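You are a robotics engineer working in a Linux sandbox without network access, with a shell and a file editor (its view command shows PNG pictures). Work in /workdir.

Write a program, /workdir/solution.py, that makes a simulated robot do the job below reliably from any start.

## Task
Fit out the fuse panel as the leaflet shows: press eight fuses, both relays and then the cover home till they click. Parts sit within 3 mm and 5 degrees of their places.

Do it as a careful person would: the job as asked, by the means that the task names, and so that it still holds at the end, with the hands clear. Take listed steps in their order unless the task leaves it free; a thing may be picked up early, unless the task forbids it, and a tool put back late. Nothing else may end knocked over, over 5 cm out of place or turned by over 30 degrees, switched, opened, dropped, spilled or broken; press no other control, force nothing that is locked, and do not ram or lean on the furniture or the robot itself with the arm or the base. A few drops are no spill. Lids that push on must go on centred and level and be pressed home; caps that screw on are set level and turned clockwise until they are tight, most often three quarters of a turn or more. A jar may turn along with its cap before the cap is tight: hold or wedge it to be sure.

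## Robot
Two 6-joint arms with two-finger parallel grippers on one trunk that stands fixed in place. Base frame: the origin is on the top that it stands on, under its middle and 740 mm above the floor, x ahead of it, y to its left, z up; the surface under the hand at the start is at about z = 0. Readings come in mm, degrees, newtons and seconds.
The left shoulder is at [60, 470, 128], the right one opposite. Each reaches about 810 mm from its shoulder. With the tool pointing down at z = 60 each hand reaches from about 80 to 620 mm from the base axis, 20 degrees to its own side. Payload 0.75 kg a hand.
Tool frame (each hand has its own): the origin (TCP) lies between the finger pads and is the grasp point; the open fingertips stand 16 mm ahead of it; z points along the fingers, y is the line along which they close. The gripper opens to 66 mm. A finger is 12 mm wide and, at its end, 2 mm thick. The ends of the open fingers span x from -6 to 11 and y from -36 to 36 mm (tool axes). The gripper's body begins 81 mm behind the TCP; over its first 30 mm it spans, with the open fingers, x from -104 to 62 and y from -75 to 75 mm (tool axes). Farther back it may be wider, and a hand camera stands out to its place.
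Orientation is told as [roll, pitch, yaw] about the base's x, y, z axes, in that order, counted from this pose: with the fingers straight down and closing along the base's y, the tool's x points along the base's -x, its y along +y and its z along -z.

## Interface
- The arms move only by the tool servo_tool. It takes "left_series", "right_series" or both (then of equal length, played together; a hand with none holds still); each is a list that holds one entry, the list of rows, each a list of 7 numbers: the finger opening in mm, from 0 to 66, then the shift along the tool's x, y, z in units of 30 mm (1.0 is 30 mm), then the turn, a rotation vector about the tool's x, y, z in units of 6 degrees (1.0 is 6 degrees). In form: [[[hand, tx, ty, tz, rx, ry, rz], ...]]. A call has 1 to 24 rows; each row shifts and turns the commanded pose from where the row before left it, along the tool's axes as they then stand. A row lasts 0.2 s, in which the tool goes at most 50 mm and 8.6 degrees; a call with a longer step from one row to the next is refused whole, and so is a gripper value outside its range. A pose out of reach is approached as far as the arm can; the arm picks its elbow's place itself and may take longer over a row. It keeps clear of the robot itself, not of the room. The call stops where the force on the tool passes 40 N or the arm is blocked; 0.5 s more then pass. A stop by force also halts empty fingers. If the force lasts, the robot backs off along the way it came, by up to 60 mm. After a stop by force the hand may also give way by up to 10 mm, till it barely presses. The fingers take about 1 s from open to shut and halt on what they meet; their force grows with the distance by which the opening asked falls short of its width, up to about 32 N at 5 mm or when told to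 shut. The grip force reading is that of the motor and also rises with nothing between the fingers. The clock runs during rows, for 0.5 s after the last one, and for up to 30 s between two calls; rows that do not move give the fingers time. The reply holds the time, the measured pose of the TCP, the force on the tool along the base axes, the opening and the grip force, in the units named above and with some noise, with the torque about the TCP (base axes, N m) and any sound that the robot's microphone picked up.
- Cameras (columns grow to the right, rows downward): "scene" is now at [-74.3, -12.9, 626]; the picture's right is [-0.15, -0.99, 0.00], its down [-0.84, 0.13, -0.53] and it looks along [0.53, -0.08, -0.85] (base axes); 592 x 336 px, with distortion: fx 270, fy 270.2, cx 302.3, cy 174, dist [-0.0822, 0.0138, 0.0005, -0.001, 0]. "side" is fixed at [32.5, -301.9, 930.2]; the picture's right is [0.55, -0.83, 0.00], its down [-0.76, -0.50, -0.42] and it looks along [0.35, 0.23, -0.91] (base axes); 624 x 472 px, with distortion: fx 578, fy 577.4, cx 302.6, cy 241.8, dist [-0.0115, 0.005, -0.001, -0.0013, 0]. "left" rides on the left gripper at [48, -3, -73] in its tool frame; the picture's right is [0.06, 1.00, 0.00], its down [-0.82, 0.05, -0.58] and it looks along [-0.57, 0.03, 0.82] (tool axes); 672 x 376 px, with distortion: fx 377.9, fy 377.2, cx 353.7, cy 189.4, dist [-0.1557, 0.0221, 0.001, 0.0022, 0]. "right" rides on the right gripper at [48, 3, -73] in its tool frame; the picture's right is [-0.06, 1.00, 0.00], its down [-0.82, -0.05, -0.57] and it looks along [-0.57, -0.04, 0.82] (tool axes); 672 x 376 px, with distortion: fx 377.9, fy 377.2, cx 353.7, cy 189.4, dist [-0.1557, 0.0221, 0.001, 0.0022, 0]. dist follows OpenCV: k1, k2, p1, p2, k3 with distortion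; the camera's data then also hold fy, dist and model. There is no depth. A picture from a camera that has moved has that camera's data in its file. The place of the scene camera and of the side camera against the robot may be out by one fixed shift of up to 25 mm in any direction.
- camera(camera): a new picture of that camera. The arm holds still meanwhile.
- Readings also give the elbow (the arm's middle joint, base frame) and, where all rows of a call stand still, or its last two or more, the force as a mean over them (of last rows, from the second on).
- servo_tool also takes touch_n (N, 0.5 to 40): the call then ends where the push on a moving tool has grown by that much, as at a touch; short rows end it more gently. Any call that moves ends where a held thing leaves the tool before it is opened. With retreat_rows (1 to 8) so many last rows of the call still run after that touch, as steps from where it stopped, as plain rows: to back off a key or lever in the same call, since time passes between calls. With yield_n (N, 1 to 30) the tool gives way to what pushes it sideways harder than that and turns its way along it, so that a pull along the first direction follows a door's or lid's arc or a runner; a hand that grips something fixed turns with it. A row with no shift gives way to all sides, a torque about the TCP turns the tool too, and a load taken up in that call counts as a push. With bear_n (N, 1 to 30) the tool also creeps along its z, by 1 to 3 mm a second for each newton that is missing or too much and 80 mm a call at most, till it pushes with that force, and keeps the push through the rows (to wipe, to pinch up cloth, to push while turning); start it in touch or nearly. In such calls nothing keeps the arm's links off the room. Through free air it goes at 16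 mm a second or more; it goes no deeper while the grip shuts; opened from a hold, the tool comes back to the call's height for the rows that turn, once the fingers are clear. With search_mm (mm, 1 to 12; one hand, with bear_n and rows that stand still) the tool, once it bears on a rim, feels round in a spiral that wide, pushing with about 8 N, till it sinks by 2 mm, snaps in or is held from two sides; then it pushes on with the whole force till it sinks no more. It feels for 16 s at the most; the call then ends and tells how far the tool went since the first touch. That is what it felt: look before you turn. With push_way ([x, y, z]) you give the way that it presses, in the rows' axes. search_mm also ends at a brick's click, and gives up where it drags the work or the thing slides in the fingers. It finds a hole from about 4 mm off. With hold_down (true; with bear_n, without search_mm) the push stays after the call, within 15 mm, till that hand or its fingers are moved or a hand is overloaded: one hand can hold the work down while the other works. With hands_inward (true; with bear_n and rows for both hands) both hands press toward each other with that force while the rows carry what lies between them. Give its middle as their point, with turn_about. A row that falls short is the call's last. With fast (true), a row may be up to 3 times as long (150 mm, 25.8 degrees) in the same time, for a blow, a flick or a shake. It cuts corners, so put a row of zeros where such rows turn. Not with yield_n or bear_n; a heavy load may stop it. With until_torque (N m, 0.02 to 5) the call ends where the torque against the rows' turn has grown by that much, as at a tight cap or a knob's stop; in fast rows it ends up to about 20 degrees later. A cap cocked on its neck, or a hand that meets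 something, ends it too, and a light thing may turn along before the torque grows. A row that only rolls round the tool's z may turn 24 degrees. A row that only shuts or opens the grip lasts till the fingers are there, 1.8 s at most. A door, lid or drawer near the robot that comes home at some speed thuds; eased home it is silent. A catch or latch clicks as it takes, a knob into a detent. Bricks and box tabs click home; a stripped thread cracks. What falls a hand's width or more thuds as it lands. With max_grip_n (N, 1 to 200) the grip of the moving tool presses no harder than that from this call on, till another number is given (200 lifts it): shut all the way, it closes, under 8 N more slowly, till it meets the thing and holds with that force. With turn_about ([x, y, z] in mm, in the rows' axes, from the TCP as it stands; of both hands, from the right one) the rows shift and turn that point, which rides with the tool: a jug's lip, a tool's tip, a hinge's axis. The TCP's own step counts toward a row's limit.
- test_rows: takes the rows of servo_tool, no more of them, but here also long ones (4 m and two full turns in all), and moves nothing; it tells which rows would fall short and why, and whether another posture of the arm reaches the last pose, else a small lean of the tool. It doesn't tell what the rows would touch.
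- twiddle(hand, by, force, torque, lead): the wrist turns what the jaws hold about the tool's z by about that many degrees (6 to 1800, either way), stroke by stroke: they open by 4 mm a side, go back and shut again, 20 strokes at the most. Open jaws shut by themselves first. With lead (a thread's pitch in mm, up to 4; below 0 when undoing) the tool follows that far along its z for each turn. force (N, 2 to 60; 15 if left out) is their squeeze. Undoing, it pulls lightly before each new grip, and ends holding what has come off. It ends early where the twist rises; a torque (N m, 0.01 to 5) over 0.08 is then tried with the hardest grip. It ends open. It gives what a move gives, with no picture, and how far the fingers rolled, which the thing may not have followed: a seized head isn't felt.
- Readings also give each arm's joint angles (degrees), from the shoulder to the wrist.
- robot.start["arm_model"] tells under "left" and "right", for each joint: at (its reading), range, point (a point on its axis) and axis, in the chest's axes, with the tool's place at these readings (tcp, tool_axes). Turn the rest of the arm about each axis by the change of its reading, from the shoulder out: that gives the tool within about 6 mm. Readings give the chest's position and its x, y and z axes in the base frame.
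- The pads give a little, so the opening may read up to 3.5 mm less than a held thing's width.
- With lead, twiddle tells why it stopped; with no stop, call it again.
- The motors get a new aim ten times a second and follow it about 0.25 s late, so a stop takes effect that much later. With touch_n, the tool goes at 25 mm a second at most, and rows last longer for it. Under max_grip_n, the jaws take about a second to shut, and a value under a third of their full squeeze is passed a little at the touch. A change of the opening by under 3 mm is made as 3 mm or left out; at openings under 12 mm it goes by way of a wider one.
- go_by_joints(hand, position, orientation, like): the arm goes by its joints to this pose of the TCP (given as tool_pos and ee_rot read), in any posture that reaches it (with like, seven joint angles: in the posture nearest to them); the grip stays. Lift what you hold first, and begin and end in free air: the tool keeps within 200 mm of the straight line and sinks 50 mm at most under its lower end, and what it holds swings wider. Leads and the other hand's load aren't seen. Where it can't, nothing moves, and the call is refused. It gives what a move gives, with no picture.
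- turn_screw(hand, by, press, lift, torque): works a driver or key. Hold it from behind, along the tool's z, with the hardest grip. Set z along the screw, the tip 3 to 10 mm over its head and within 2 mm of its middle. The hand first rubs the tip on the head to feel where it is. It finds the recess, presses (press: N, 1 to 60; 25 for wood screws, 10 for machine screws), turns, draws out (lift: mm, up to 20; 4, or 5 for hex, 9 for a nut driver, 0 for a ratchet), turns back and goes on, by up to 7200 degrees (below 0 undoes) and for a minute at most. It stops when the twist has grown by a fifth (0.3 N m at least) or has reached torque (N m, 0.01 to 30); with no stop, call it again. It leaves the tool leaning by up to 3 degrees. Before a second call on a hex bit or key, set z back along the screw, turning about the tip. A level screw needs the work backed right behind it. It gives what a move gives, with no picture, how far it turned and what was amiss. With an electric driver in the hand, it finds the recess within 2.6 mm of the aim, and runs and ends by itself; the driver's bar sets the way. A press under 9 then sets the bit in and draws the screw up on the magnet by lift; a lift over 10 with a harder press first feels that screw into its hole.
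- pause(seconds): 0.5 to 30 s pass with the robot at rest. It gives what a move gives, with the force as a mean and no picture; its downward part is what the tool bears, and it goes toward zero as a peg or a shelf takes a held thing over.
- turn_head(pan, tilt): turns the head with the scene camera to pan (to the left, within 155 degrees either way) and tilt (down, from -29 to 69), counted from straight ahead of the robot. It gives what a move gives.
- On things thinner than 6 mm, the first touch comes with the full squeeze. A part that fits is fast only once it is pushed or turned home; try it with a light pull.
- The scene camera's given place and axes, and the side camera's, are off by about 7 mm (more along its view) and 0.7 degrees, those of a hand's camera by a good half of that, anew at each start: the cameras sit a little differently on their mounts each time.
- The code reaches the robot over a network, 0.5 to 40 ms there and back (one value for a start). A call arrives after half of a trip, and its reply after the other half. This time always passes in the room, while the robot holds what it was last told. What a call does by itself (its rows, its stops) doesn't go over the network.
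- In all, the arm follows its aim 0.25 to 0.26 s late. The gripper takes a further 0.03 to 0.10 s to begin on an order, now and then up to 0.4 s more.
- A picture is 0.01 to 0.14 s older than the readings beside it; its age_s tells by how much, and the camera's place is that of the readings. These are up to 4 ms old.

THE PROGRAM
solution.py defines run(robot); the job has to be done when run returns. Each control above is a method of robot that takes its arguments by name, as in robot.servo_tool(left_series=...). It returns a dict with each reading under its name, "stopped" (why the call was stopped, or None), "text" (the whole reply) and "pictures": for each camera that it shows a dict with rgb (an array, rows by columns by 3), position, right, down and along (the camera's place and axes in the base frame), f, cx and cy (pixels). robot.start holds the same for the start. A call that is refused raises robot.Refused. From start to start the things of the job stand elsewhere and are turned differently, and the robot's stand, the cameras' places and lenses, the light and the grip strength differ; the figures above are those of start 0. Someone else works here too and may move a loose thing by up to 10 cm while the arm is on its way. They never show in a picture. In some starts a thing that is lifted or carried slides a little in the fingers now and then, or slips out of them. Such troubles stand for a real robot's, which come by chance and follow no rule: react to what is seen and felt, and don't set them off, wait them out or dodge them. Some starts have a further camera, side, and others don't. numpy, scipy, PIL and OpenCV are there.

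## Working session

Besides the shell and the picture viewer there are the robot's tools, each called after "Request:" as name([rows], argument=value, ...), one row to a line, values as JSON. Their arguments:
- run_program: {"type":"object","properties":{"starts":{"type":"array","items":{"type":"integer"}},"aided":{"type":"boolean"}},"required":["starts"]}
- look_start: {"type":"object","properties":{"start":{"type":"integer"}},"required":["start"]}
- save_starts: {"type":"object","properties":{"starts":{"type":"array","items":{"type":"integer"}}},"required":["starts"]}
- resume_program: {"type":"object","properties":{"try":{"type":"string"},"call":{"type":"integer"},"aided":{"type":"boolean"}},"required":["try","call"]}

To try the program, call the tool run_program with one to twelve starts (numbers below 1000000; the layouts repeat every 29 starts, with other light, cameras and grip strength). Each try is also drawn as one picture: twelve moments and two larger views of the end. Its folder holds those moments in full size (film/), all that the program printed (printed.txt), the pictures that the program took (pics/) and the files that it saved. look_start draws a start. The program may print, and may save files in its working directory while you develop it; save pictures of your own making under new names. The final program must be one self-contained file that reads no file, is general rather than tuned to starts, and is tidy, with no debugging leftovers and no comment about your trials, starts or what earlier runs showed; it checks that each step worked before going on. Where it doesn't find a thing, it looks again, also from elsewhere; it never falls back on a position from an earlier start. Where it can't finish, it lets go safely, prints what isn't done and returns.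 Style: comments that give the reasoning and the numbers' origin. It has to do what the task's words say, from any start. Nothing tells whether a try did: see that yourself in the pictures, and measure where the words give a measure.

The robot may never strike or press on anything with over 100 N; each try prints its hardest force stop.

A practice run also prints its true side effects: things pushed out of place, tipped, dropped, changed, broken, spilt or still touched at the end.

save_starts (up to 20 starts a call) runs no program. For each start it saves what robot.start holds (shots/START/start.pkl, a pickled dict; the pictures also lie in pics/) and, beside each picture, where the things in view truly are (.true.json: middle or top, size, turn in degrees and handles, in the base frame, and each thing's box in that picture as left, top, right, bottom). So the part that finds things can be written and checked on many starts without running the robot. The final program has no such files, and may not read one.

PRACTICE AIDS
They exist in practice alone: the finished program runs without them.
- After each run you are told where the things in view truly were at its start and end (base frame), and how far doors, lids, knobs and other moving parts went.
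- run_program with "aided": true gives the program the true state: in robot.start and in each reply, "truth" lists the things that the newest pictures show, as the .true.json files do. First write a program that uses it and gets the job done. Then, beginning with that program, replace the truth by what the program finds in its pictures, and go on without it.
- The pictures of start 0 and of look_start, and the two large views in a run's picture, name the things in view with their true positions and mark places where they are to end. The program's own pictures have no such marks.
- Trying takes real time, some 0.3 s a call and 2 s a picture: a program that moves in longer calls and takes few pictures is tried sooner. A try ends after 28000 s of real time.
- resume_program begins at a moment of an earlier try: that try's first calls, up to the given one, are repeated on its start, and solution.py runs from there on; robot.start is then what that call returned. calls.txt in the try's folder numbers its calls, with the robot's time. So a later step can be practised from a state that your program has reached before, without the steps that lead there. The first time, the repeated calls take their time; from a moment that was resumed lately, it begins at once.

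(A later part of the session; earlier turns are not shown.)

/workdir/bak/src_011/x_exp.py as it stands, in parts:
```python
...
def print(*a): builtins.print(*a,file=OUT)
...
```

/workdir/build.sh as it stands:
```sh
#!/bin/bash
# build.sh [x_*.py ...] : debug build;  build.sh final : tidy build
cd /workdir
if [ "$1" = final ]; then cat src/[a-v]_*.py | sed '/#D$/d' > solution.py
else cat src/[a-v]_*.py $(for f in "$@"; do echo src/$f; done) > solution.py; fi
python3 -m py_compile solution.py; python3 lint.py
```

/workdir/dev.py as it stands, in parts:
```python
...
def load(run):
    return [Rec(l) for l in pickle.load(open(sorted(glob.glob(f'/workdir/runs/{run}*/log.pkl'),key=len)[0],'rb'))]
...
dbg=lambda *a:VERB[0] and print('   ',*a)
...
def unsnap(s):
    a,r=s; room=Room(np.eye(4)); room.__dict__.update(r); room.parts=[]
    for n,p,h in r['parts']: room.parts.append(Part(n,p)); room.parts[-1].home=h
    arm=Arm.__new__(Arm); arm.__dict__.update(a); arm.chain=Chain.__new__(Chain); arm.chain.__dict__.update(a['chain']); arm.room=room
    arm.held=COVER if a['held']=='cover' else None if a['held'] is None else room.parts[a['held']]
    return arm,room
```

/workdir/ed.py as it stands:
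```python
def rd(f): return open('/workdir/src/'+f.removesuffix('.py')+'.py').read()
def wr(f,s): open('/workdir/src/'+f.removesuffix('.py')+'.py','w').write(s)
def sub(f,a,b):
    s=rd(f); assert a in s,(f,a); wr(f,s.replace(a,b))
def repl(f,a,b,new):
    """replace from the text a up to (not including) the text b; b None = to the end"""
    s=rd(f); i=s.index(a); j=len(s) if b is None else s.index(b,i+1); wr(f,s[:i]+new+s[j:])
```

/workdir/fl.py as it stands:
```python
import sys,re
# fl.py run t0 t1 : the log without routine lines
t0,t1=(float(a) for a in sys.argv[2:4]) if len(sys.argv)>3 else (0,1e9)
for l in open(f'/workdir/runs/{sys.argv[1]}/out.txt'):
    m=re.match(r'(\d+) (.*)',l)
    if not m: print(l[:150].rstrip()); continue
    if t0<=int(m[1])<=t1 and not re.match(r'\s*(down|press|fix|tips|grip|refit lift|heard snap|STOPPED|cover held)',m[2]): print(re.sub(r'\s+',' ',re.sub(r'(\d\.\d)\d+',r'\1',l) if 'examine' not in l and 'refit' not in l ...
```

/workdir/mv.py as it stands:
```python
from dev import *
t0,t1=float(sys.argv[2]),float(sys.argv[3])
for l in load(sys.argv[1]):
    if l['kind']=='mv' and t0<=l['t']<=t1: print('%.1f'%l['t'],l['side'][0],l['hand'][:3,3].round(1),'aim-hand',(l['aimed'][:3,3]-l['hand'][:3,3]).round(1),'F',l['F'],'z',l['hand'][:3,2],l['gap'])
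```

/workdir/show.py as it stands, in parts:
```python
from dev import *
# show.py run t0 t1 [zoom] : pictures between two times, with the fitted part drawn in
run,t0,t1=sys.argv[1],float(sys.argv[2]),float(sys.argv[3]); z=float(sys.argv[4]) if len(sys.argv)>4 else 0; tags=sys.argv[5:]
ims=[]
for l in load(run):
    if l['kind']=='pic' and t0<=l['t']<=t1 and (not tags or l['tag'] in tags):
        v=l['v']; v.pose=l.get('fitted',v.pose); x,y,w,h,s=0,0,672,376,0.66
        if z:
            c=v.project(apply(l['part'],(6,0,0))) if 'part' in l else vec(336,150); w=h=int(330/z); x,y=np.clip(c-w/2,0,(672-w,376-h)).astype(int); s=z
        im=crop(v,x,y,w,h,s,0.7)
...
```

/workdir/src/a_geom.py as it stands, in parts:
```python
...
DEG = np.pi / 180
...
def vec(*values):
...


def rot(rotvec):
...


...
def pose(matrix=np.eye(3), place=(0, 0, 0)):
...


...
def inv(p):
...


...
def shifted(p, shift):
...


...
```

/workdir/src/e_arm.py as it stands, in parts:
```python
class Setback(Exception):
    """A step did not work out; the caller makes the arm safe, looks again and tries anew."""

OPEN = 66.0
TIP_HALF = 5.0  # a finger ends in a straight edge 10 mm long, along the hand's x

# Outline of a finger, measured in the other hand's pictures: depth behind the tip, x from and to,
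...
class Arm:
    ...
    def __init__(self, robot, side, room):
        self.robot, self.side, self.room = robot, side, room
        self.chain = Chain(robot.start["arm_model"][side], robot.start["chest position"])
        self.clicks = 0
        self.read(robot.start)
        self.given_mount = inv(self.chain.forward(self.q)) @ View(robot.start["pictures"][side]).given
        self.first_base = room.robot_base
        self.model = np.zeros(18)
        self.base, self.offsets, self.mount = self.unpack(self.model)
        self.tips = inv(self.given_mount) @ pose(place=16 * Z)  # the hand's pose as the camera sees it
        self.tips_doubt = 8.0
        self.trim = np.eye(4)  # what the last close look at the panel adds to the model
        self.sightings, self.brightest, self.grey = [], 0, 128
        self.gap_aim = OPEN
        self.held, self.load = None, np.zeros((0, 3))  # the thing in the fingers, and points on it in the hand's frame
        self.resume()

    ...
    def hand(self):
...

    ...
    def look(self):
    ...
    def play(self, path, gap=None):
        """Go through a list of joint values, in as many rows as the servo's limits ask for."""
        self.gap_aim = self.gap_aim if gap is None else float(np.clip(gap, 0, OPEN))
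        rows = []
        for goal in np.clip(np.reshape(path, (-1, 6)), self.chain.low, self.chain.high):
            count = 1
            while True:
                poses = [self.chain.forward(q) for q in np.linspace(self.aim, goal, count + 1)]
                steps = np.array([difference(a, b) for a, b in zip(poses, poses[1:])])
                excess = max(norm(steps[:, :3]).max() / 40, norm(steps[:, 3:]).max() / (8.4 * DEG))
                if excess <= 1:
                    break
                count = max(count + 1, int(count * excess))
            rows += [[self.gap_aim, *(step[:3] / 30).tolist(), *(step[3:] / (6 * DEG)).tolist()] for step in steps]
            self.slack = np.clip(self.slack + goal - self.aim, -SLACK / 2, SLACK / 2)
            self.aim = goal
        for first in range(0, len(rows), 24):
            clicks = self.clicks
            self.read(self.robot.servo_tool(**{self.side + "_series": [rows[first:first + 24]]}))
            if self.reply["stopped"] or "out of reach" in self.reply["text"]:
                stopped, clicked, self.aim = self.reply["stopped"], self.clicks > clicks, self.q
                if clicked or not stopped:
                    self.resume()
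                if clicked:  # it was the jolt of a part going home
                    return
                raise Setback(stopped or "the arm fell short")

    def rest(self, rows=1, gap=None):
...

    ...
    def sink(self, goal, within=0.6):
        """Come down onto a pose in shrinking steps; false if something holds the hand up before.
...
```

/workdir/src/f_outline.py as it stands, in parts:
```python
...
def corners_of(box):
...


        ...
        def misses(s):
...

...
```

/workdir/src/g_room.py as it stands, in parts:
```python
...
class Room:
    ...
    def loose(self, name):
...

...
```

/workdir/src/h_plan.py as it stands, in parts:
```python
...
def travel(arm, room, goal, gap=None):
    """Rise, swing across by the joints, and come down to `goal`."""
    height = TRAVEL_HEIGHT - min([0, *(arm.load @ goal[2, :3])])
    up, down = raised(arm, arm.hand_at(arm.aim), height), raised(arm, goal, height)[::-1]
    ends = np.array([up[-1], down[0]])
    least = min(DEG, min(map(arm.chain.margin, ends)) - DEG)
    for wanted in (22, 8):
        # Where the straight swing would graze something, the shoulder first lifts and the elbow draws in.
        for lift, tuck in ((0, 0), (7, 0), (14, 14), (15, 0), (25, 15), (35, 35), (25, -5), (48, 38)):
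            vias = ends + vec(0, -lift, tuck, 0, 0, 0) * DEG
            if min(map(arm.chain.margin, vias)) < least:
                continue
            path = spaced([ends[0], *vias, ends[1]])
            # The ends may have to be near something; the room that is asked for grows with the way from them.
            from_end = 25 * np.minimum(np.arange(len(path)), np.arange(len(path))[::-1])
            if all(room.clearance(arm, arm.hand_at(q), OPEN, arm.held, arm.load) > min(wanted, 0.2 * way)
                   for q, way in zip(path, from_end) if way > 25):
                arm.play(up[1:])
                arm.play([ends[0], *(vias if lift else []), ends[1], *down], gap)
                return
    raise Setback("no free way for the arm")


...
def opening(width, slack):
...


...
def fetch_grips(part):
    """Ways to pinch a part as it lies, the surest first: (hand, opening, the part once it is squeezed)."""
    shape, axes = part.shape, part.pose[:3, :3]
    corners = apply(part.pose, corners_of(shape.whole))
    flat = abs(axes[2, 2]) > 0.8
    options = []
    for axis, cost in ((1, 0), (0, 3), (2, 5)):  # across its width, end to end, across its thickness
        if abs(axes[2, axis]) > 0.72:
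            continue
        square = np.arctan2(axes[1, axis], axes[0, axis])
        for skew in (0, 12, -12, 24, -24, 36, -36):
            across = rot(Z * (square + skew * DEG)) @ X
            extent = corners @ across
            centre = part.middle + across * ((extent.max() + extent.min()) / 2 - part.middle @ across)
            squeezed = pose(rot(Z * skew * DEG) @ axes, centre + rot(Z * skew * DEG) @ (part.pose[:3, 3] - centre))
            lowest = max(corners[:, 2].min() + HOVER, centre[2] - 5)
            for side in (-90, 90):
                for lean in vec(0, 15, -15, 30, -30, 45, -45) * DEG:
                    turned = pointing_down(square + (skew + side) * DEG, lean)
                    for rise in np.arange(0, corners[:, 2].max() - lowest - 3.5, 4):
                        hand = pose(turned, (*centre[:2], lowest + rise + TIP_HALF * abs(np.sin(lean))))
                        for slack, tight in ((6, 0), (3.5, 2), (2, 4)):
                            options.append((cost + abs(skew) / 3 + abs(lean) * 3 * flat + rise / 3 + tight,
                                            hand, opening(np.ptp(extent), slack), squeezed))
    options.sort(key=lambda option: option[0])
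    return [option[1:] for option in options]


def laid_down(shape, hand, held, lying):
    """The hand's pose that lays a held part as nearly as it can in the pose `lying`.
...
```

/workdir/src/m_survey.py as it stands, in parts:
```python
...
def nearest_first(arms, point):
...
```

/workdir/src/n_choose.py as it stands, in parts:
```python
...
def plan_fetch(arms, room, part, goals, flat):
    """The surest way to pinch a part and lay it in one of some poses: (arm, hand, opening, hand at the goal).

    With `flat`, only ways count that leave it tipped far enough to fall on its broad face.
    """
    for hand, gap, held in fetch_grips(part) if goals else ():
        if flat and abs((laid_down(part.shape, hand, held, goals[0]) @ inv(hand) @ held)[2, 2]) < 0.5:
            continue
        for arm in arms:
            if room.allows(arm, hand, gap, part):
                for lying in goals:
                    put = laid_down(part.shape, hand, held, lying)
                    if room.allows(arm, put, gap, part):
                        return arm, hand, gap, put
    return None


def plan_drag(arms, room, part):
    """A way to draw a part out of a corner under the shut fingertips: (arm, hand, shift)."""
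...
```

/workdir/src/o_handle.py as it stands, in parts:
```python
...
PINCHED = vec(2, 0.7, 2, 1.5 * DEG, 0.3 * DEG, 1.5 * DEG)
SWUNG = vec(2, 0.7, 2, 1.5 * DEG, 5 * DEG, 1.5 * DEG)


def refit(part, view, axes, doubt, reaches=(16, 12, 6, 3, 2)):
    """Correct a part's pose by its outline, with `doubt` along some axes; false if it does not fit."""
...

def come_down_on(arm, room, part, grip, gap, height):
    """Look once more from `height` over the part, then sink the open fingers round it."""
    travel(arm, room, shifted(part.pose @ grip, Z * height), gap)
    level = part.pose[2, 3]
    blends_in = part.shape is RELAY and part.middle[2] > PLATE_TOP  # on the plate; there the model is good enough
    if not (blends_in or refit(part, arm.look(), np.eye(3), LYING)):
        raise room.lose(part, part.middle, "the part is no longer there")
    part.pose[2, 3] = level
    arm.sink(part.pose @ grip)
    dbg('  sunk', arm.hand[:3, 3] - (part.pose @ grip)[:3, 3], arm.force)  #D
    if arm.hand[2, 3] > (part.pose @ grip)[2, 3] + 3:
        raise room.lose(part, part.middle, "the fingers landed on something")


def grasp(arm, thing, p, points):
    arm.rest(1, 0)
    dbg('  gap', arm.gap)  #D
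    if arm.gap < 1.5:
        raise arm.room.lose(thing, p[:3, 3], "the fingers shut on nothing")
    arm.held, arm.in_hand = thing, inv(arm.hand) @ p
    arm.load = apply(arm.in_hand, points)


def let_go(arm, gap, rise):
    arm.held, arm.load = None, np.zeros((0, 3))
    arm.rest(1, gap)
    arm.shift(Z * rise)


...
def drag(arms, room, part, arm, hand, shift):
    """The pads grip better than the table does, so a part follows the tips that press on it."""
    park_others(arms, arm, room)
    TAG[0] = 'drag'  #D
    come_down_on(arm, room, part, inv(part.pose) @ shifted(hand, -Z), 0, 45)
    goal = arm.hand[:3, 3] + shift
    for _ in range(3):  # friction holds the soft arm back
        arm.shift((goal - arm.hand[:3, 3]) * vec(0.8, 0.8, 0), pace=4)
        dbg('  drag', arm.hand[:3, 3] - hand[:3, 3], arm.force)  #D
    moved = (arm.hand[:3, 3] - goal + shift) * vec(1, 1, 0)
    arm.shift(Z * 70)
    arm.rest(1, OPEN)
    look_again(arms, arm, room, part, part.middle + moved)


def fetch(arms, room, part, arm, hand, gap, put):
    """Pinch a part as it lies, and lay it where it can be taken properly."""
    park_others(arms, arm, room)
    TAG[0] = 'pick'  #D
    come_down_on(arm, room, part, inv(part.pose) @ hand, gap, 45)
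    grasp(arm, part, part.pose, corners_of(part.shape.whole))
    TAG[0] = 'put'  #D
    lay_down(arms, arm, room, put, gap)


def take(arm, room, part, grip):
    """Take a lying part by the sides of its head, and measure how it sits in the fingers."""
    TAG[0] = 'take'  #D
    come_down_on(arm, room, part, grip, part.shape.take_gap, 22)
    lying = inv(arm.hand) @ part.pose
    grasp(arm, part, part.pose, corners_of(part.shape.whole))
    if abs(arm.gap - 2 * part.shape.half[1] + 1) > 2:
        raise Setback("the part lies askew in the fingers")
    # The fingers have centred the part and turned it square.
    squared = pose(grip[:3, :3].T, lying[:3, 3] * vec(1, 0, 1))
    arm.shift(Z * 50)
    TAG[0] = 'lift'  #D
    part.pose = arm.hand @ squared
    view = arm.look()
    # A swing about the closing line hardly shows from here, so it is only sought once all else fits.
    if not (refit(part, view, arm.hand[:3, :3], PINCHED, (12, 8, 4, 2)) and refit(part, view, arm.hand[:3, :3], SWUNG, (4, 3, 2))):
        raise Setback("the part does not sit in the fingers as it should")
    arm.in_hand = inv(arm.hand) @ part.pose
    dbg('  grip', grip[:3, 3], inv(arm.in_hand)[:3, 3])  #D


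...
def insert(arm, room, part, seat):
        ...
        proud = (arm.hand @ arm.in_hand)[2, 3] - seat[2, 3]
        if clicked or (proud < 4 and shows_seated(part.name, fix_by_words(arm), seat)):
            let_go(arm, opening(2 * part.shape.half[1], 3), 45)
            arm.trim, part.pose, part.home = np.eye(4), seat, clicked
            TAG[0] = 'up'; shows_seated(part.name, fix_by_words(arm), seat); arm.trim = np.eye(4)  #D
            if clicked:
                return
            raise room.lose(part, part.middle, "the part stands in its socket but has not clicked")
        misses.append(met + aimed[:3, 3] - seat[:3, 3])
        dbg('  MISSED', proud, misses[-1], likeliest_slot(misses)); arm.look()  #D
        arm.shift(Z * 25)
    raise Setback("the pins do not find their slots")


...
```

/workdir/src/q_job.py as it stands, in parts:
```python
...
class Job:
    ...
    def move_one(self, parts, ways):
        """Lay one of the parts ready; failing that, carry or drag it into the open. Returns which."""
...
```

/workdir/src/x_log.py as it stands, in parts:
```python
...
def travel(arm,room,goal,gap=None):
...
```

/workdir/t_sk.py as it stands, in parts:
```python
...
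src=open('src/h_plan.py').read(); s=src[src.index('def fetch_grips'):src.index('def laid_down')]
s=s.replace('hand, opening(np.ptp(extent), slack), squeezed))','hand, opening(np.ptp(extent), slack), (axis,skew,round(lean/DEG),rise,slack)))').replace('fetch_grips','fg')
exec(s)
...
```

```bash
cd /workdir; mkdir -p bak/src_023 && cp src/* bak/src_023/; python3 - <<'EOF'
from ed import *
sub('o_handle','''SWUNG = vec(2, 0.7, 2, 1.5 * DEG, 5 * DEG, 1.5 * DEG)
''','')
sub('o_handle','''    view = arm.look()
    # A swing about the closing line hardly shows from here, so it is only sought once all else fits.
    if not (refit(part, view, arm.hand[:3, :3], PINCHED, (12, 8, 4, 2)) and refit(part, view, arm.hand[:3, :3], SWUNG, (4, 3, 2))):
''','''    if not refit(part, arm.look(), arm.hand[:3, :3], PINCHED, (12, 8, 4, 2)):
''')
sub('o_handle','''def come_down_on(arm, room, part, grip, gap, height):''','''def come_down_on(arm, room, part, grip, gap, height, within):''')
sub('o_handle','''    arm.sink(part.pose @ grip)
    dbg('  sunk', arm.hand[:3, 3] - (part.pose''','''    arm.sink(part.pose @ grip, within)
    dbg('  sunk', arm.hand[:3, 3] - (part.pose''')
sub('o_handle','''shifted(hand, -Z), 0, 45)''','''shifted(hand, -Z), 0, 45, 1.0)''')
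sub('o_handle','''    come_down_on(arm, room, part, inv(part.pose) @ hand, gap, 45)
    grasp(arm, part, part.pose, corners_of(part.shape.whole))
''','''    come_down_on(arm, room, part, inv(part.pose) @ hand, gap, 45, 1.0)
    square = np.abs(hand[:3, 1] @ part.pose[:3, :3]).max() > np.cos(8 * DEG)
    grasp(arm, part, part.pose, corners_of(part.shape.whole), FULL_GRIP if square else LIGHT_GRIP)
''')
sub('o_handle','''part.shape.take_gap, 22)''','''part.shape.take_gap, 22, 0.6)''')
sub('o_handle','''def grasp(arm, thing, p, points):
    arm.rest(1, 0)
''','''def grasp(arm, thing, p, points, squeeze=FULL_GRIP):
    arm.squeeze = squeeze
    arm.rest(1, 0)
''')
sub('o_handle','''    arm.held, arm.load = None, np.zeros((0, 3))
    arm.rest(1, gap)
''','''    arm.held, arm.load, arm.squeeze = None, np.zeros((0, 3)), FULL_GRIP
    arm.rest(1, gap)
''')
sub('o_handle','''        misses.append(met + aimed''','''        if proud < 4:
            raise Setback("the part has toppled in the fingers")
        misses.append(met + aimed''')
sub('e_arm','''OPEN = 66.0
''','''OPEN = 66.0
FULL_GRIP, LIGHT_GRIP = 200, 8  # in N; held by two corners, a part squirts out of the full one
''')
sub('e_arm','''        self.gap_aim = OPEN
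''','''        self.gap_aim, self.squeeze = OPEN, FULL_GRIP
''')
sub('e_arm','''self.robot.servo_tool(**{''','''self.robot.servo_tool(max_grip_n=self.squeeze, **{''')
sub('h_plan','''the surest first: (hand, opening, the part once it is squeezed)."""''','''the surest first: (hand, opening)."""''')
sub('h_plan','''            squeezed = pose(rot(Z * skew * DEG) @ axes, centre + rot(Z * skew * DEG) @ (part.pose[:3, 3] - centre))
''','')
sub('h_plan','''opening(np.ptp(extent), slack), squeezed))''','''opening(np.ptp(extent), slack)))''')
sub('n_choose','''    for hand, gap, held in fetch_grips(part) if goals else ():
        if flat and abs((laid_down(part.shape, hand, held, goals[0]) @ inv(hand) @ held)[2, 2]) < 0.5:
''','''    for hand, gap in fetch_grips(part) if goals else ():
        if flat and abs((laid_down(part.shape, hand, part.pose, goals[0]) @ inv(hand) @ part.pose)[2, 2]) < 0.5:
''')
sub('n_choose','''laid_down(part.shape, hand, held, lying)''','''laid_down(part.shape, hand, part.pose, lying)''')
sub('h_plan','''        # Where the straight swing would graze something, the shoulder first lifts and the elbow draws in.
        for lift, tuck in ((0, 0), (7, 0), (14, 14), (15, 0), (25, 15), (35, 35), (25, -5), (48, 38)):
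            vias = ends + vec(0, -lift, tuck, 0, 0, 0) * DEG
''','''        # Where the straight swing would graze something, the shoulder first lifts and the elbow draws in;
        # near the robot's mast the waist turns outward as well.
        for out, (lift, tuck) in product((0, 15), ((0, 0), (7, 0), (14, 14), (15, 0), (25, 15), (35, 35), (25, -5), (48, 38))):
            vias = ends + vec(out * np.sign(arm.chain.shoulder[1]), -lift, tuck, 0, 0, 0) * DEG
''')
EOF
cat > src/x_m3.py <<'EOF'

# test hook: only skew grips; few parts; one drag; the cover by way of another place
_fg=fetch_grips; CNT=[0]
def fetch_grips(part):
    G=_fg(part)
    if part.pose[2,2]<0.99 or getattr(part,'n',0)>=3: return G
    want=(24,36,12)[(getattr(part,'n',0)+CNT[0])%3]
    S=[g for g in G if abs(np.arccos(min(abs(g[0][:3,1]@part.pose[:3,1]),1))/DEG-want)<1]
    return S+G
_bring=Job.bring
def bring(self,name,ways):
    part=self.room.loose(name)[0]; CNT[0]+=1
    if name in('green','relay','red'):
        plan=plan_drag(nearest_first(self.arms,part.middle),self.room,part)
        if plan and not getattr(part,'dragged',0):
            part.dragged=1
            dbg('DRAG',part.name,part.middle,plan[0].side,plan[1][:3,2],plan[2]); drag(self.arms,self.room,part,*plan); dbg('DRAGGED',part.middle)
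    while getattr(part,'n',0)<3:
        self.move_one([part],ways); part.n=getattr(part,'n',0)+1
    return _bring(self,name,ways)
Job.bring=bring
def fill(self,name,x,y):
    if x>0: _fill(self,name,x,y)
_fill,Job.fill=Job.fill,fill
_pc=plan_cover; PC=[0]
def plan_cover(arms,room,start,goals):
    PC[0]+=1
    return None if PC[0]==1 else _pc(arms,room,start,goals)
EOF
./build.sh x_log.py x_m3.py; python3 - <<'EOF'
from dev import *
for l in load('023_start64'):
  if l['kind']=='noway':
    arm,room=unsnap(l['snap']); arm.play=lambda *a:print('play',len(a[0])); travel(arm,room,l['goal'])
EOF
```

```text
ATTR? arm __dict__ 2128
ATTR? room __dict__ 2130
play 3
play 6
```

Request:
run_program(starts=[41,37,10,3], aided=true)

```text
start 41: the program ran to its end; ended at 1369 s after 895 calls; force stops 0; side effects: none; picture: runs/024_start41/film.png
truly, at the start (base frame, mm): red blade fuse middle [478.0, -106.0, 3.0], turned -23.0 degrees; blue blade fuse middle [604.0, -289.0, 3.0], turned 135.0 degrees; orange blade fuse middle [294.0, 68.0, 3.0], turned 178.0 degrees; green blade fuse middle [492.0, -234.0, 3.0], turned -47.0 degrees; brown blade fuse middle [184.0, -297.0, 3.0], turned 16.0 degrees; yellow blade fuse middle [393.0, 70.0, 9.0], turned 133.0 degrees; red blade fuse middle [218.0, -172.0, 3.0], turned 153.0 degrees; blue blade fuse middle [306.0, -202.0, 3.0], turned -179.0 degrees; relay middle [447.0, -172.0, 8.0], turned 33.0 degrees; relay middle [258.0, -101.0, 8.0], turned 121.0 degrees; clear panel cover middle [310.0, 177.0, 28.0], turned 177.0 degrees; purple blade fuse middle [335.0, -239.0, 18.0], turned -90.0 degrees; white blade fuse middle [263.0, -281.0, 18.0], turned -90.0 degrees; fuse holder middle [355.0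, -260.0, 9.0], turned -90.0 degrees; leaflet middle [627.0, -33.0, 133.0], turned -92.0 degrees; brass crank nut middle [410.0, 290.0, 16.0], turned -90.0 degrees
truly, at the end (base frame, mm): red blade fuse middle [478.0, -106.0, 3.0], turned -23.0 degrees; blue blade fuse middle [604.0, -289.0, 3.0], turned 135.0 degrees; orange blade fuse middle [385.0, -54.0, 40.0], turned 90.0 degrees; green blade fuse middle [385.0, -87.0, 40.0], turned 90.0 degrees; brown blade fuse middle [184.0, -297.0, 3.0], turned 16.0 degrees; yellow blade fuse middle [393.0, 70.0, 9.0], turned 133.0 degrees; red blade fuse middle [385.0, 12.0, 40.0], turned 90.0 degrees; blue blade fuse middle [385.0, -21.0, 40.0], turned 90.0 degrees; relay middle [385.0, -128.0, 46.0], turned 90.0 degrees; relay middle [238.0, -7.0, 8.0], turned 121.0 degrees; clear panel cover middle [355.0, -60.0, 58.0], turned -90.0 degrees; food mill bowl middle [377.0, 565.0, 66.0], turned -90.0 degrees; small pumpkin roll middle [265.0, -520.0, 37.0], turned -90.0 degrees; sugared slate board middle [265.0, -520.0, 4.0], turned -90.0 degrees; mill paddle middle [325.0, 325.0, 62.0], turned -90.0 degrees; bearing sleeve middle [410.0, 360.0, 32.0], turned -90.0 degrees
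Setback: the part is not where it was left

start 37: the program ran to its end; ended at 1456 s after 963 calls; force stops 0; side effects: none; picture: runs/024_start37/film.png
truly, at the start (base frame, mm): red blade fuse middle [251.0, -161.0, 3.0], turned 15.0 degrees; blue blade fuse middle [343.0, -356.0, 3.0], turned 71.0 degrees; orange blade fuse middle [493.0, -6.0, 3.0], turned 100.0 degrees; green blade fuse middle [277.0, 68.0, 3.0], turned -164.0 degrees; brown blade fuse middle [462.0, -184.0, 3.0], turned -51.0 degrees; yellow blade fuse middle [354.0, -192.0, 3.0], turned 36.0 degrees; red blade fuse middle [204.0, -337.0, 3.0], turned -138.0 degrees; blue blade fuse middle [216.0, -77.0, 3.0], turned 58.0 degrees; relay middle [479.0, -118.0, 8.0], turned -43.0 degrees; relay middle [426.0, -349.0, 8.0], turned -35.0 degrees; clear panel cover middle [299.0, 187.0, 28.0], turned 0.0 degrees; purple blade fuse middle [335.0, -239.0, 18.0], turned -90.0 degrees; white blade fuse middle [263.0, -281.0, 18.0], turned -90.0 degrees; fuse holder middle [355.0, -260.0, 9.0], turned -90.0 degrees; brass crank nut middle [410.0, 290.0, 16.0], turned -90.0 degrees; thumb nut middle [465.0, 285.0, 16.0], turned -90.0 degrees
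truly, at the end (base frame, mm): red blade fuse middle [385.0, 12.0, 40.0], turned 90.0 degrees; blue blade fuse middle [343.0, -356.0, 3.0], turned 71.0 degrees; orange blade fuse middle [385.0, -55.0, 41.0], turned 90.0 degrees; green blade fuse middle [385.0, -87.0, 40.0], turned 90.0 degrees; brown blade fuse middle [462.0, -184.0, 3.0], turned -51.0 degrees; yellow blade fuse middle [354.0, -192.0, 3.0], turned 36.0 degrees; red blade fuse middle [223.0, -347.0, 3.0], turned -137.0 degrees; blue blade fuse middle [385.0, -21.0, 40.0], turned 90.0 degrees; relay middle [479.0, -118.0, 8.0], turned -43.0 degrees; relay middle [385.0, -129.0, 47.0], turned 90.0 degrees; clear panel cover middle [355.0, -60.0, 58.0], turned -89.0 degrees; food mill bowl middle [377.0, 565.0, 66.0], turned -90.0 degrees; small pumpkin roll middle [265.0, -520.0, 37.0], turned -90.0 degrees; sugared slate board middle [265.0, -520.0, 4.0], turned -90.0 degrees; mill paddle middle [325.0, 325.0, 62.0], turned -90.0 degrees; bearing sleeve middle [410.0, 360.0, 32.0], turned -90.0 degrees
Setback: the part is not where it was left
Setback: the cover is no longer there

start 10: the program ran to its end; ended at 1436 s after 944 calls; force stops 0; side effects: none; picture: runs/024_start10/film.png
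truly, at the start (base frame, mm): red blade fuse middle [239.0, -131.0, 3.0], turned -118.0 degrees; blue blade fuse middle [271.0, -9.0, 3.0], turned -105.0 degrees; orange blade fuse middle [228.0, -13.0, 3.0], turned -174.0 degrees; green blade fuse middle [166.0, -27.0, 3.0], turned -123.0 degrees; brown blade fuse middle [478.0, 86.0, 3.0], turned 46.0 degrees; yellow blade fuse middle [367.0, -193.0, 3.0], turned -47.0 degrees; red blade fuse middle [329.0, -358.0, 3.0], turned -118.0 degrees; blue blade fuse middle [207.0, -218.0, 3.0], turned 133.0 degrees; relay middle [442.0, -46.0, 8.0], turned 2.0 degrees; relay middle [127.0, -80.0, 8.0], turned 151.0 degrees; clear panel cover middle [345.0, 152.0, 28.0], turned -175.0 degrees; purple blade fuse middle [335.0, -239.0, 18.0], turned -90.0 degrees; white blade fuse middle [263.0, -281.0, 18.0], turned -90.0 degrees; fuse holder middle [355.0, -260.0, 9.0], turned -90.0 degrees; mill paddle middle [325.0, 325.0, 62.0], turned -90.0 degrees; brass crank nut middle [410.0, 290.0, 16.0], turned -90.0 degrees
truly, at the end (base frame, mm): red blade fuse middle [239.0, -131.0, 3.0], turned -118.0 degrees; blue blade fuse middle [385.0, -21.0, 40.0], turned 90.0 degrees; orange blade fuse middle [385.0, -54.0, 40.0], turned 90.0 degrees; green blade fuse middle [385.0, -87.0, 40.0], turned 90.0 degrees; brown blade fuse middle [478.0, 86.0, 3.0], turned 46.0 degrees; yellow blade fuse middle [367.0, -193.0, 3.0], turned -47.0 degrees; red blade fuse middle [385.0, 12.0, 40.0], turned 90.0 degrees; blue blade fuse middle [207.0, -218.0, 3.0], turned 133.0 degrees; relay middle [229.0, -53.0, 8.0], turned 27.0 degrees; relay middle [385.0, -128.0, 47.0], turned 90.0 degrees; clear panel cover middle [355.0,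 -60.0, 58.0], turned -91.0 degrees; food mill bowl middle [377.0, 565.0, 66.0], turned -90.0 degrees; small pumpkin roll middle [265.0, -520.0, 37.0], turned -90.0 degrees; sugared slate board middle [265.0, -520.0, 4.0], turned -90.0 degrees; mill paddle middle [325.0, 325.0, 62.0], turned -90.0 degrees; bearing sleeve middle [410.0, 360.0, 32.0], turned -90.0 degrees

start 3: the program ran to its end; ended at 1178 s after 861 calls; force stops 0; side effects: none; picture: runs/024_start3/film.png
truly, at the start (base frame, mm): red blade fuse middle [498.0, -288.0, 3.0], turned -120.0 degrees; blue blade fuse middle [186.0, 55.0, 3.0], turned -33.0 degrees; orange blade fuse middle [486.0, 6.0, 3.0], turned -47.0 degrees; green blade fuse middle [404.0, -321.0, 3.0], turned -149.0 degrees; brown blade fuse middle [193.0, -114.0, 3.0], turned -5.0 degrees; yellow blade fuse middle [438.0, -18.0, 3.0], turned 85.0 degrees; red blade fuse middle [253.0, -136.0, 3.0], turned 139.0 degrees; blue blade fuse middle [182.0, -258.0, 3.0], turned -46.0 degrees; relay middle [446.0, -311.0, 8.0], turned 177.0 degrees; relay middle [500.0, -81.0, 8.0], turned -98.0 degrees; clear panel cover middle [364.0, 185.0, 28.0], turned 175.0 degrees; purple blade fuse middle [335.0, -189.0, 18.0], turned -90.0 degrees; white blade fuse middle [263.0, -231.0, 18.0], turned -90.0 degrees; fuse holder middle [355.0, -210.0, 9.0], turned -90.0 degrees; small pumpkin roll middle [265.0, -470.0, 37.0], turned -90.0 degrees; sugared slate board middle [265.0, -470.0, 4.0], turned -90.0 degrees
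truly, at the end (base frame, mm): red blade fuse middle [498.0, -288.0, 3.0], turned -120.0 degrees; blue blade fuse middle [186.0, 55.0, 3.0], turned -33.0 degrees; orange blade fuse middle [385.0, -4.0, 40.0], turned 90.0 degrees; green blade fuse middle [385.0, -37.0, 40.0], turned 90.0 degrees; brown blade fuse middle [193.0, -114.0, 3.0], turned -5.0 degrees; yellow blade fuse middle [438.0, -18.0, 3.0], turned 85.0 degrees; red blade fuse middle [385.0, 62.0, 40.0], turned 90.0 degrees; blue blade fuse middle [385.0, 29.0, 40.0], turned 90.0 degrees; relay middle [446.0, -311.0, 8.0], turned 177.0 degrees; relay middle [385.0, -78.0, 46.0], turned 90.0 degrees; clear panel cover middle [355.0, -10.0, 58.0], turned 90.0 degrees; small pumpkin roll middle [265.0, -470.0, 37.0], turned -90.0 degrees; mill paddle middle [325.0, 375.0, 62.0], turned -90.0 degrees; food mill bowl middle [377.0, 615.0, 66.0], turned -90.0 degrees; sugared slate board middle [265.0, -470.0, 4.0], turned -90.0 degrees; bearing sleeve middle [410.0, 410.0, 32.0], turned -90.0 degrees
```

```bash
cd /workdir; for s in 41 37 10 3; do echo == $s; grep -E "fetch|  gap|SETBACK|DRAG|RESULT" runs/024_start$s/out.txt | awk '/fetch/{n=$3; g=$0; sub(/.*gap /,"",g); split(g,a," "); printf "%s %s:%s>", $1,n,a[1]; f=1; next} /  gap/{if(f) printf "%s  ",$3; f=0; next} {print ""; print substr($0,1,120)}' | grep -v '^$'; done
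```

```text
== 41
320 DRAG green [ 135.45 -175.55    2.46] right [-0. -0. -1.] [ 25.  -43.3   0. ]
348 DRAGGED [ 159.58 -221.93    2.46]
348 green:38.5>23.3  392 green:34.6>20.2  434 green:37.1>21.3  
509 RESULT green 30.0 -27
509 orange:34.6>20.5  564 orange:37.1>21.6  607 orange:38.5>23.3  
685 RESULT orange 30.0 6
685 blue:29.1>21.6  730 blue:38.5>23.1  767 blue:34.6>20.0  
843 RESULT blue 30.0 39
843 DRAG red [-135.48 -107.35    2.46] right [ 0.  0. -1.] [19.32 -5.18  0.  ]
862 DRAGGED [-114.81 -113.34    2.46]
862 red:38.5>23.3  904 red:34.6>20.2  941 red:37.1>21.3  
1029 RESULT red 30.0 72
1029 DRAG relay [-94.57 -39.     7.5 ] right [ 0.  0. -1.] [-10.    17.32   0.  ]
1055 SETBACK the part is not where it was left
1081 DRAG relay [  94.73 -114.14    7.5 ] right [ 0.  0. -1.] [19.32  5.18  0.  ]
1098 DRAGGED [ 112.14 -106.77    7.5 ]
1098 relay:44.7>22.0  1137 relay:48.0>31.7  1176 relay:40.0>22.2  1204 relay:34.0>21.3  
1265 RESULT relay 30.0 -68
1364 RESULT cover
== 37
315 DRAG green [-77.99 131.85   2.46] left [ 0.  0. -1.] [-5.18 19.32  0.  ]
337 DRAGGED [-84.87 152.36   2.46]
337 green:38.5>23.3  379 green:34.6>20.2  420 green:37.1>21.4  
493 RESULT green 30.0 -27
493 orange:30.8>17.5  550 orange:37.1>21.6  587 orange:38.5>23.0  
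661 RESULT orange 30.0 6
661 blue:37.1>21.6  699 blue:38.5>23.5  735 blue:34.6>19.9  
814 RESULT blue 30.0 39
814 DRAG red [-151.1  -275.24    2.46] right [ 0.  0. -1.] [19.32 -5.18  0.  ]
833 DRAGGED [-132.08 -280.01    2.46]
833 red:38.5>30.2  
878 SETBACK the part is not where it was left
996 DRAG red [-102.64 -103.6     2.46] right [ 0.  0. -1.] [-14.14 -14.14   0.  ]
1013 DRAGGED [-117.26 -119.23    2.46]
1013 red:34.6>20.2  1057 red:37.1>21.4  1100 red:38.5>23.3  
1178 RESULT red 30.0 72
1178 DRAG relay [  70.71 -291.57    7.5 ] right [ 0.  0. -1.] [19.32 -5.18  0.  ]
1197 DRAGGED [  90.31 -294.93    7.5 ]
1197 relay:44.7>24.0  1229 relay:48.0>25.4  1266 relay:40.0>22.6  
1351 RESULT relay 30.0 -68
1363 SETBACK the cover is no longer there
1451 RESULT cover
== 10
300 DRAG green [-192.22   35.83    2.46] right [ 0.    0.21 -0.98] [19.32 -5.18  0.  ]
326 DRAGGED [-172.38   25.24    2.46]
326 green:38.5>23.2  372 green:34.6>20.3  421 green:37.1>21.5  469 green:31.1>18.0  515 green:31.1>18.0  
603 RESULT green 30.0 -27
603 orange:34.6>19.7  659 orange:37.1>21.5  707 orange:38.5>21.5  
780 RESULT orange 30.0 6
780 blue:37.1>21.5  830 blue:38.5>23.2  875 blue:34.6>20.0  924 blue:31.1>18.0  
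1005 RESULT blue 30.0 39
1005 DRAG red [ -32.93 -297.18    2.46] right [ 0.  0. -1.] [ 17.32 -10.     0.  ]
1024 DRAGGED [ -16.33 -307.44    2.46]
1024 red:38.5>23.2  1069 red:34.6>20.3  1116 red:37.1>21.5  
1206 RESULT red 30.0 72
1206 DRAG relay [87.05 10.54  7.5 ] right [-0.  0. -1.] [19.32 -5.18  0.  ]
1223 DRAGGED [102.52   8.27   7.5 ]
1223 relay:40.0>22.0  1254 relay:44.7>24.1  1288 relay:48.0>25.5  
1361 RESULT relay 30.0 -68
1431 RESULT cover
== 3
320 DRAG green [  44.78 -308.22    2.46] right [ 0.  0. -1.] [-17.32 -10.     0.  ]
340 DRAGGED [  26.11 -318.2     2.46]
340 green:38.5>23.3  372 green:34.6>20.0  397 green:37.1>21.5  
458 RESULT green 30.0 -27
458 orange:31.1>17.8  499 orange:37.1>21.5  528 orange:38.5>23.3  
599 RESULT orange 30.0 6
599 blue:37.1>21.5  631 blue:38.5>23.3  660 blue:34.6>20.0  
724 RESULT blue 30.0 39
724 DRAG red [-101.16 -122.35    2.46] right [ 0.  0. -1.] [-19.32   5.18   0.  ]
744 DRAGGED [-123.5  -117.38    2.46]
744 red:38.5>23.7  786 red:34.6>20.4  815 red:37.1>21.5  
879 RESULT red 30.0 72
879 DRAG relay [140.79 -71.76   7.5 ] right [-0.    0.21 -0.98] [  5.18 -19.32   0.  ]
896 DRAGGED [147.46 -97.47   7.5 ]
896 relay:40.0>21.8  938 relay:44.7>21.8  965 relay:48.0>31.8  
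1031 RESULT relay 30.0 -68
1173 RESULT cover
```

```bash
cd /workdir; python3 mv.py 024_start37 840 866 | cut -c1-130; python3 fl.py 024_start37 1351 1460 | cut -c1-120;  python3 fl.py 024_start41 1029 1082 | cut -c1-120; python3 fl.py 024_start3 1031 1180 | cut -c1-120; python3 show.py 024_start41 1029 1060 0
```

```text
843.9 r [-130.8 -282.7  127.4] aim-hand [3.2 2.5 7.5] F [ 0.5 -0.6 -4.6] z [-0.02 -0.01 -1.  ] 65.8
846.5 r [-132.7 -283.3   47.1] aim-hand [ 0.2  1.4 -0.9] F [ 0.9 -1.   3.8] z [-0.01 -0.01 -1.  ] 38.6
847.9 r [-132.5 -281.7   14.7] aim-hand [ 0.1  0.7 -1.3] F [0.4 0.8 4.3] z [-0.  0. -1.] 38.6
848.6 r [-132.2 -282.7    5.6] aim-hand [ 0.3  0.4 -1.7] F [1.  0.8 3.2] z [-0.  0. -1.] 38.6
849.4 r [-132.3 -282.7    2. ] aim-hand [-0.5  1.5 -1.2] F [ 1.5 -0.5  3.7] z [-0.  0. -1.] 38.6
850.1 r [-132.4 -282.1    1.3] aim-hand [-0.7  1.4 -1.2] F [ 0.8 -1.5  8.2] z [-0.  0. -1.] 38.9
850.9 r [-132.4 -282.2    1.2] aim-hand [-0.6  1.2 -0.8] F [ 1.  -0.5  7.8] z [-0.  0. -1.] 38.9
856.4 r [-133.2 -286.5    0.9] aim-hand [ 0.2  5.6 -0.5] F [-2.3 -6.2 16.1] z [-0.   -0.01 -1.  ] 30.2
858.2 r [-135.9 -283.5  114. ] aim-hand [2.9 2.6 6.4] F [ 0.4 -0.2 -4. ] z [-0.01 -0.   -1.  ] 6.5
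863.5 r [-128.6  -29.9   73.1] aim-hand [ -0.2   1.4 -59.4] F [0.8 1.3 3.7] z [-0.   -0.01 -1.  ] 0.0
864.7 r [-128.8  -30.4   13.8] aim-hand [ 0.   1.9 -0.1] F [0.1 1.  3.2] z [-0.   -0.01 -1.  ] 0.0
865.4 r [-128.4  -28.9    4.7] aim-hand [-0.4  2.3  0.5] F [0.3 1.2 2.8] z [-0.   -0.01 -1.  ] 0.0
1351 head 1.0 [3.17 -0.57] 
1351 RESULT relay 30.0 -68 
1363 cover fit [0.1 0.5 ] [-5.8 -1.0 8.8 -0.2 -0.1 -0.6] 
1363 SETBACK the cover is no longer there 
1393 search [-53.0 247.9 0. ] 130 4 
1404 cover [24.2 242.5] 179.8 0.9 
1404 cover left 24 
1411 cover fit [0.9 0.9] [-0.0 -1.0 -2.6 0.1 0.4 -0.1] 
1415 cover fit [0.9 0.6 ] [0.4 -1.1 2.0 -1.2 0.2 -0.1] 
1421 sunk [-1.3 1.0 -0.8] [-2.8 3.5 0. ] 
1422 gap 11.3 
1451 RESULT cover 
1456 END cpu 232 
1029 head 1.0 [-0.75 -0.25] 
1029 RESULT red 30.0 72 
1029 DRAG relay [-94.5 -39. 7.5 ] right [0. 0. -1.] [-10. 17.3 0. ] 
1038 refit drag [0.57] [3.3 1.33 -3.92 -1. -0.92 0.66] 
1042 sunk [-0.2 0.7 -0.4 ] [0.4 1.1 3.1] 
1043 drag [-4.7 11.6 -5.1] [-3.7 -7.5 0.1] 
1044 drag [-6.6 17.6 -4.8] [-4. -7.8 0. ] 
1045 drag [-6.7 19.3 -5.8] [-3.8 -8.3 0.3] 
1048 examine relay 1 False [-94.45 -25.13 7.5 ] [0. 0. 1.] 0.1 0.0 
1055 examine relay 2 False [-94.37 -18.64 7.5 ] [0. 0. 1.] 0.07 -0.0 
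1055 SETBACK is not where it was left 
1070 search [-100.9 -20.5 7.4] 130 3 
1074 examine relay 1 True [-115.04 55.15 7.5 ] [0. 0. 1.] 0.67 0.0 
1081 examine relay 2 True [-115.09 55.21 7.5 ] [0. 0. 1.] 0.68 0.57 
1081 DRAG relay [94.7 -114.1 7.5 ] right [0. 0. -1.] [19.3 5.1 0. ] 
1031 head 1.0 [0.16 -0.42] 
1031 RESULT relay 30.0 -68 
1095 search [0. 0. 0.] 900 15 
1100 cover [10.2 195.4 ] 174.6 0.9 
1108 cover fit [0.8 0.8] [-0.2 -0.8 -3.2 -0.3 0.4 -0.0] 
1112 cover fit [0.9 0.6] [-0.9 0.0 1.7 -0.3 1.0 -0.0] 
1116 sunk [-0.1 -0.0 -0.1] [1.6 -0.2 3.4] 
1117 gap 11.5 
1132 cover left 0 
1134 cover fit [0.8 0.9] [-1.0 3.2 -3.5 -0.5 0.2 0.0] 
1139 cover fit [0.9 0.6 ] [-1.1 0.2 2.1 -0.3 0.8 0.0] 
1144 sunk [-0.5 0.3 -1.0] [2. -2.4 1.9] 
1145 gap 11.1 
1173 RESULT cover 
1178 END cpu 188 
```

View /workdir/v/a.png

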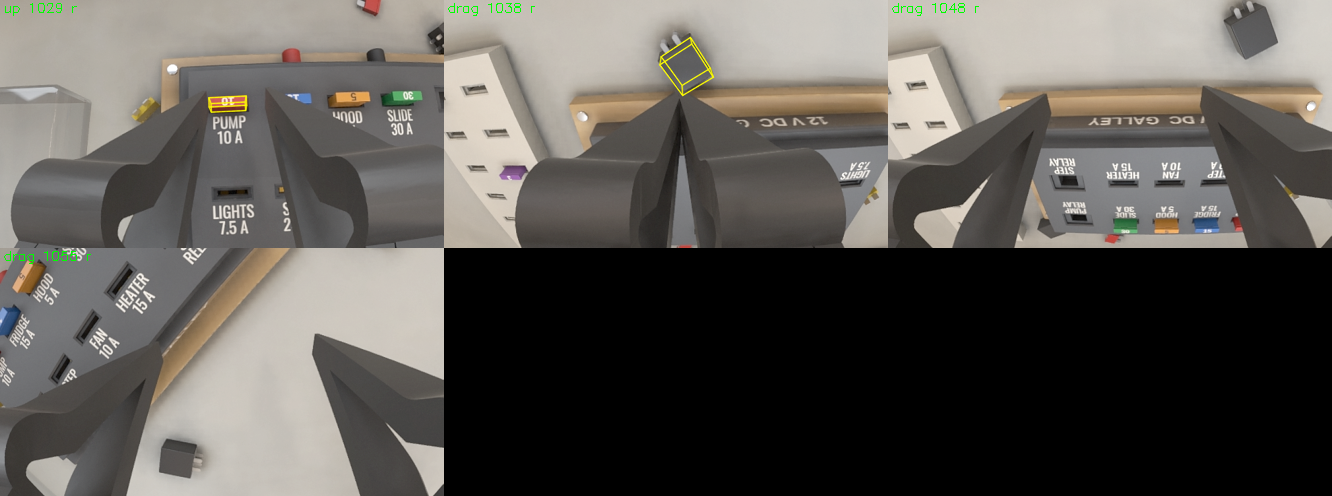

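```bash
cd /workdir; ./build.sh x_log.py
```

```text
ATTR? arm __dict__ 2128
ATTR? room __dict__ 2130
```

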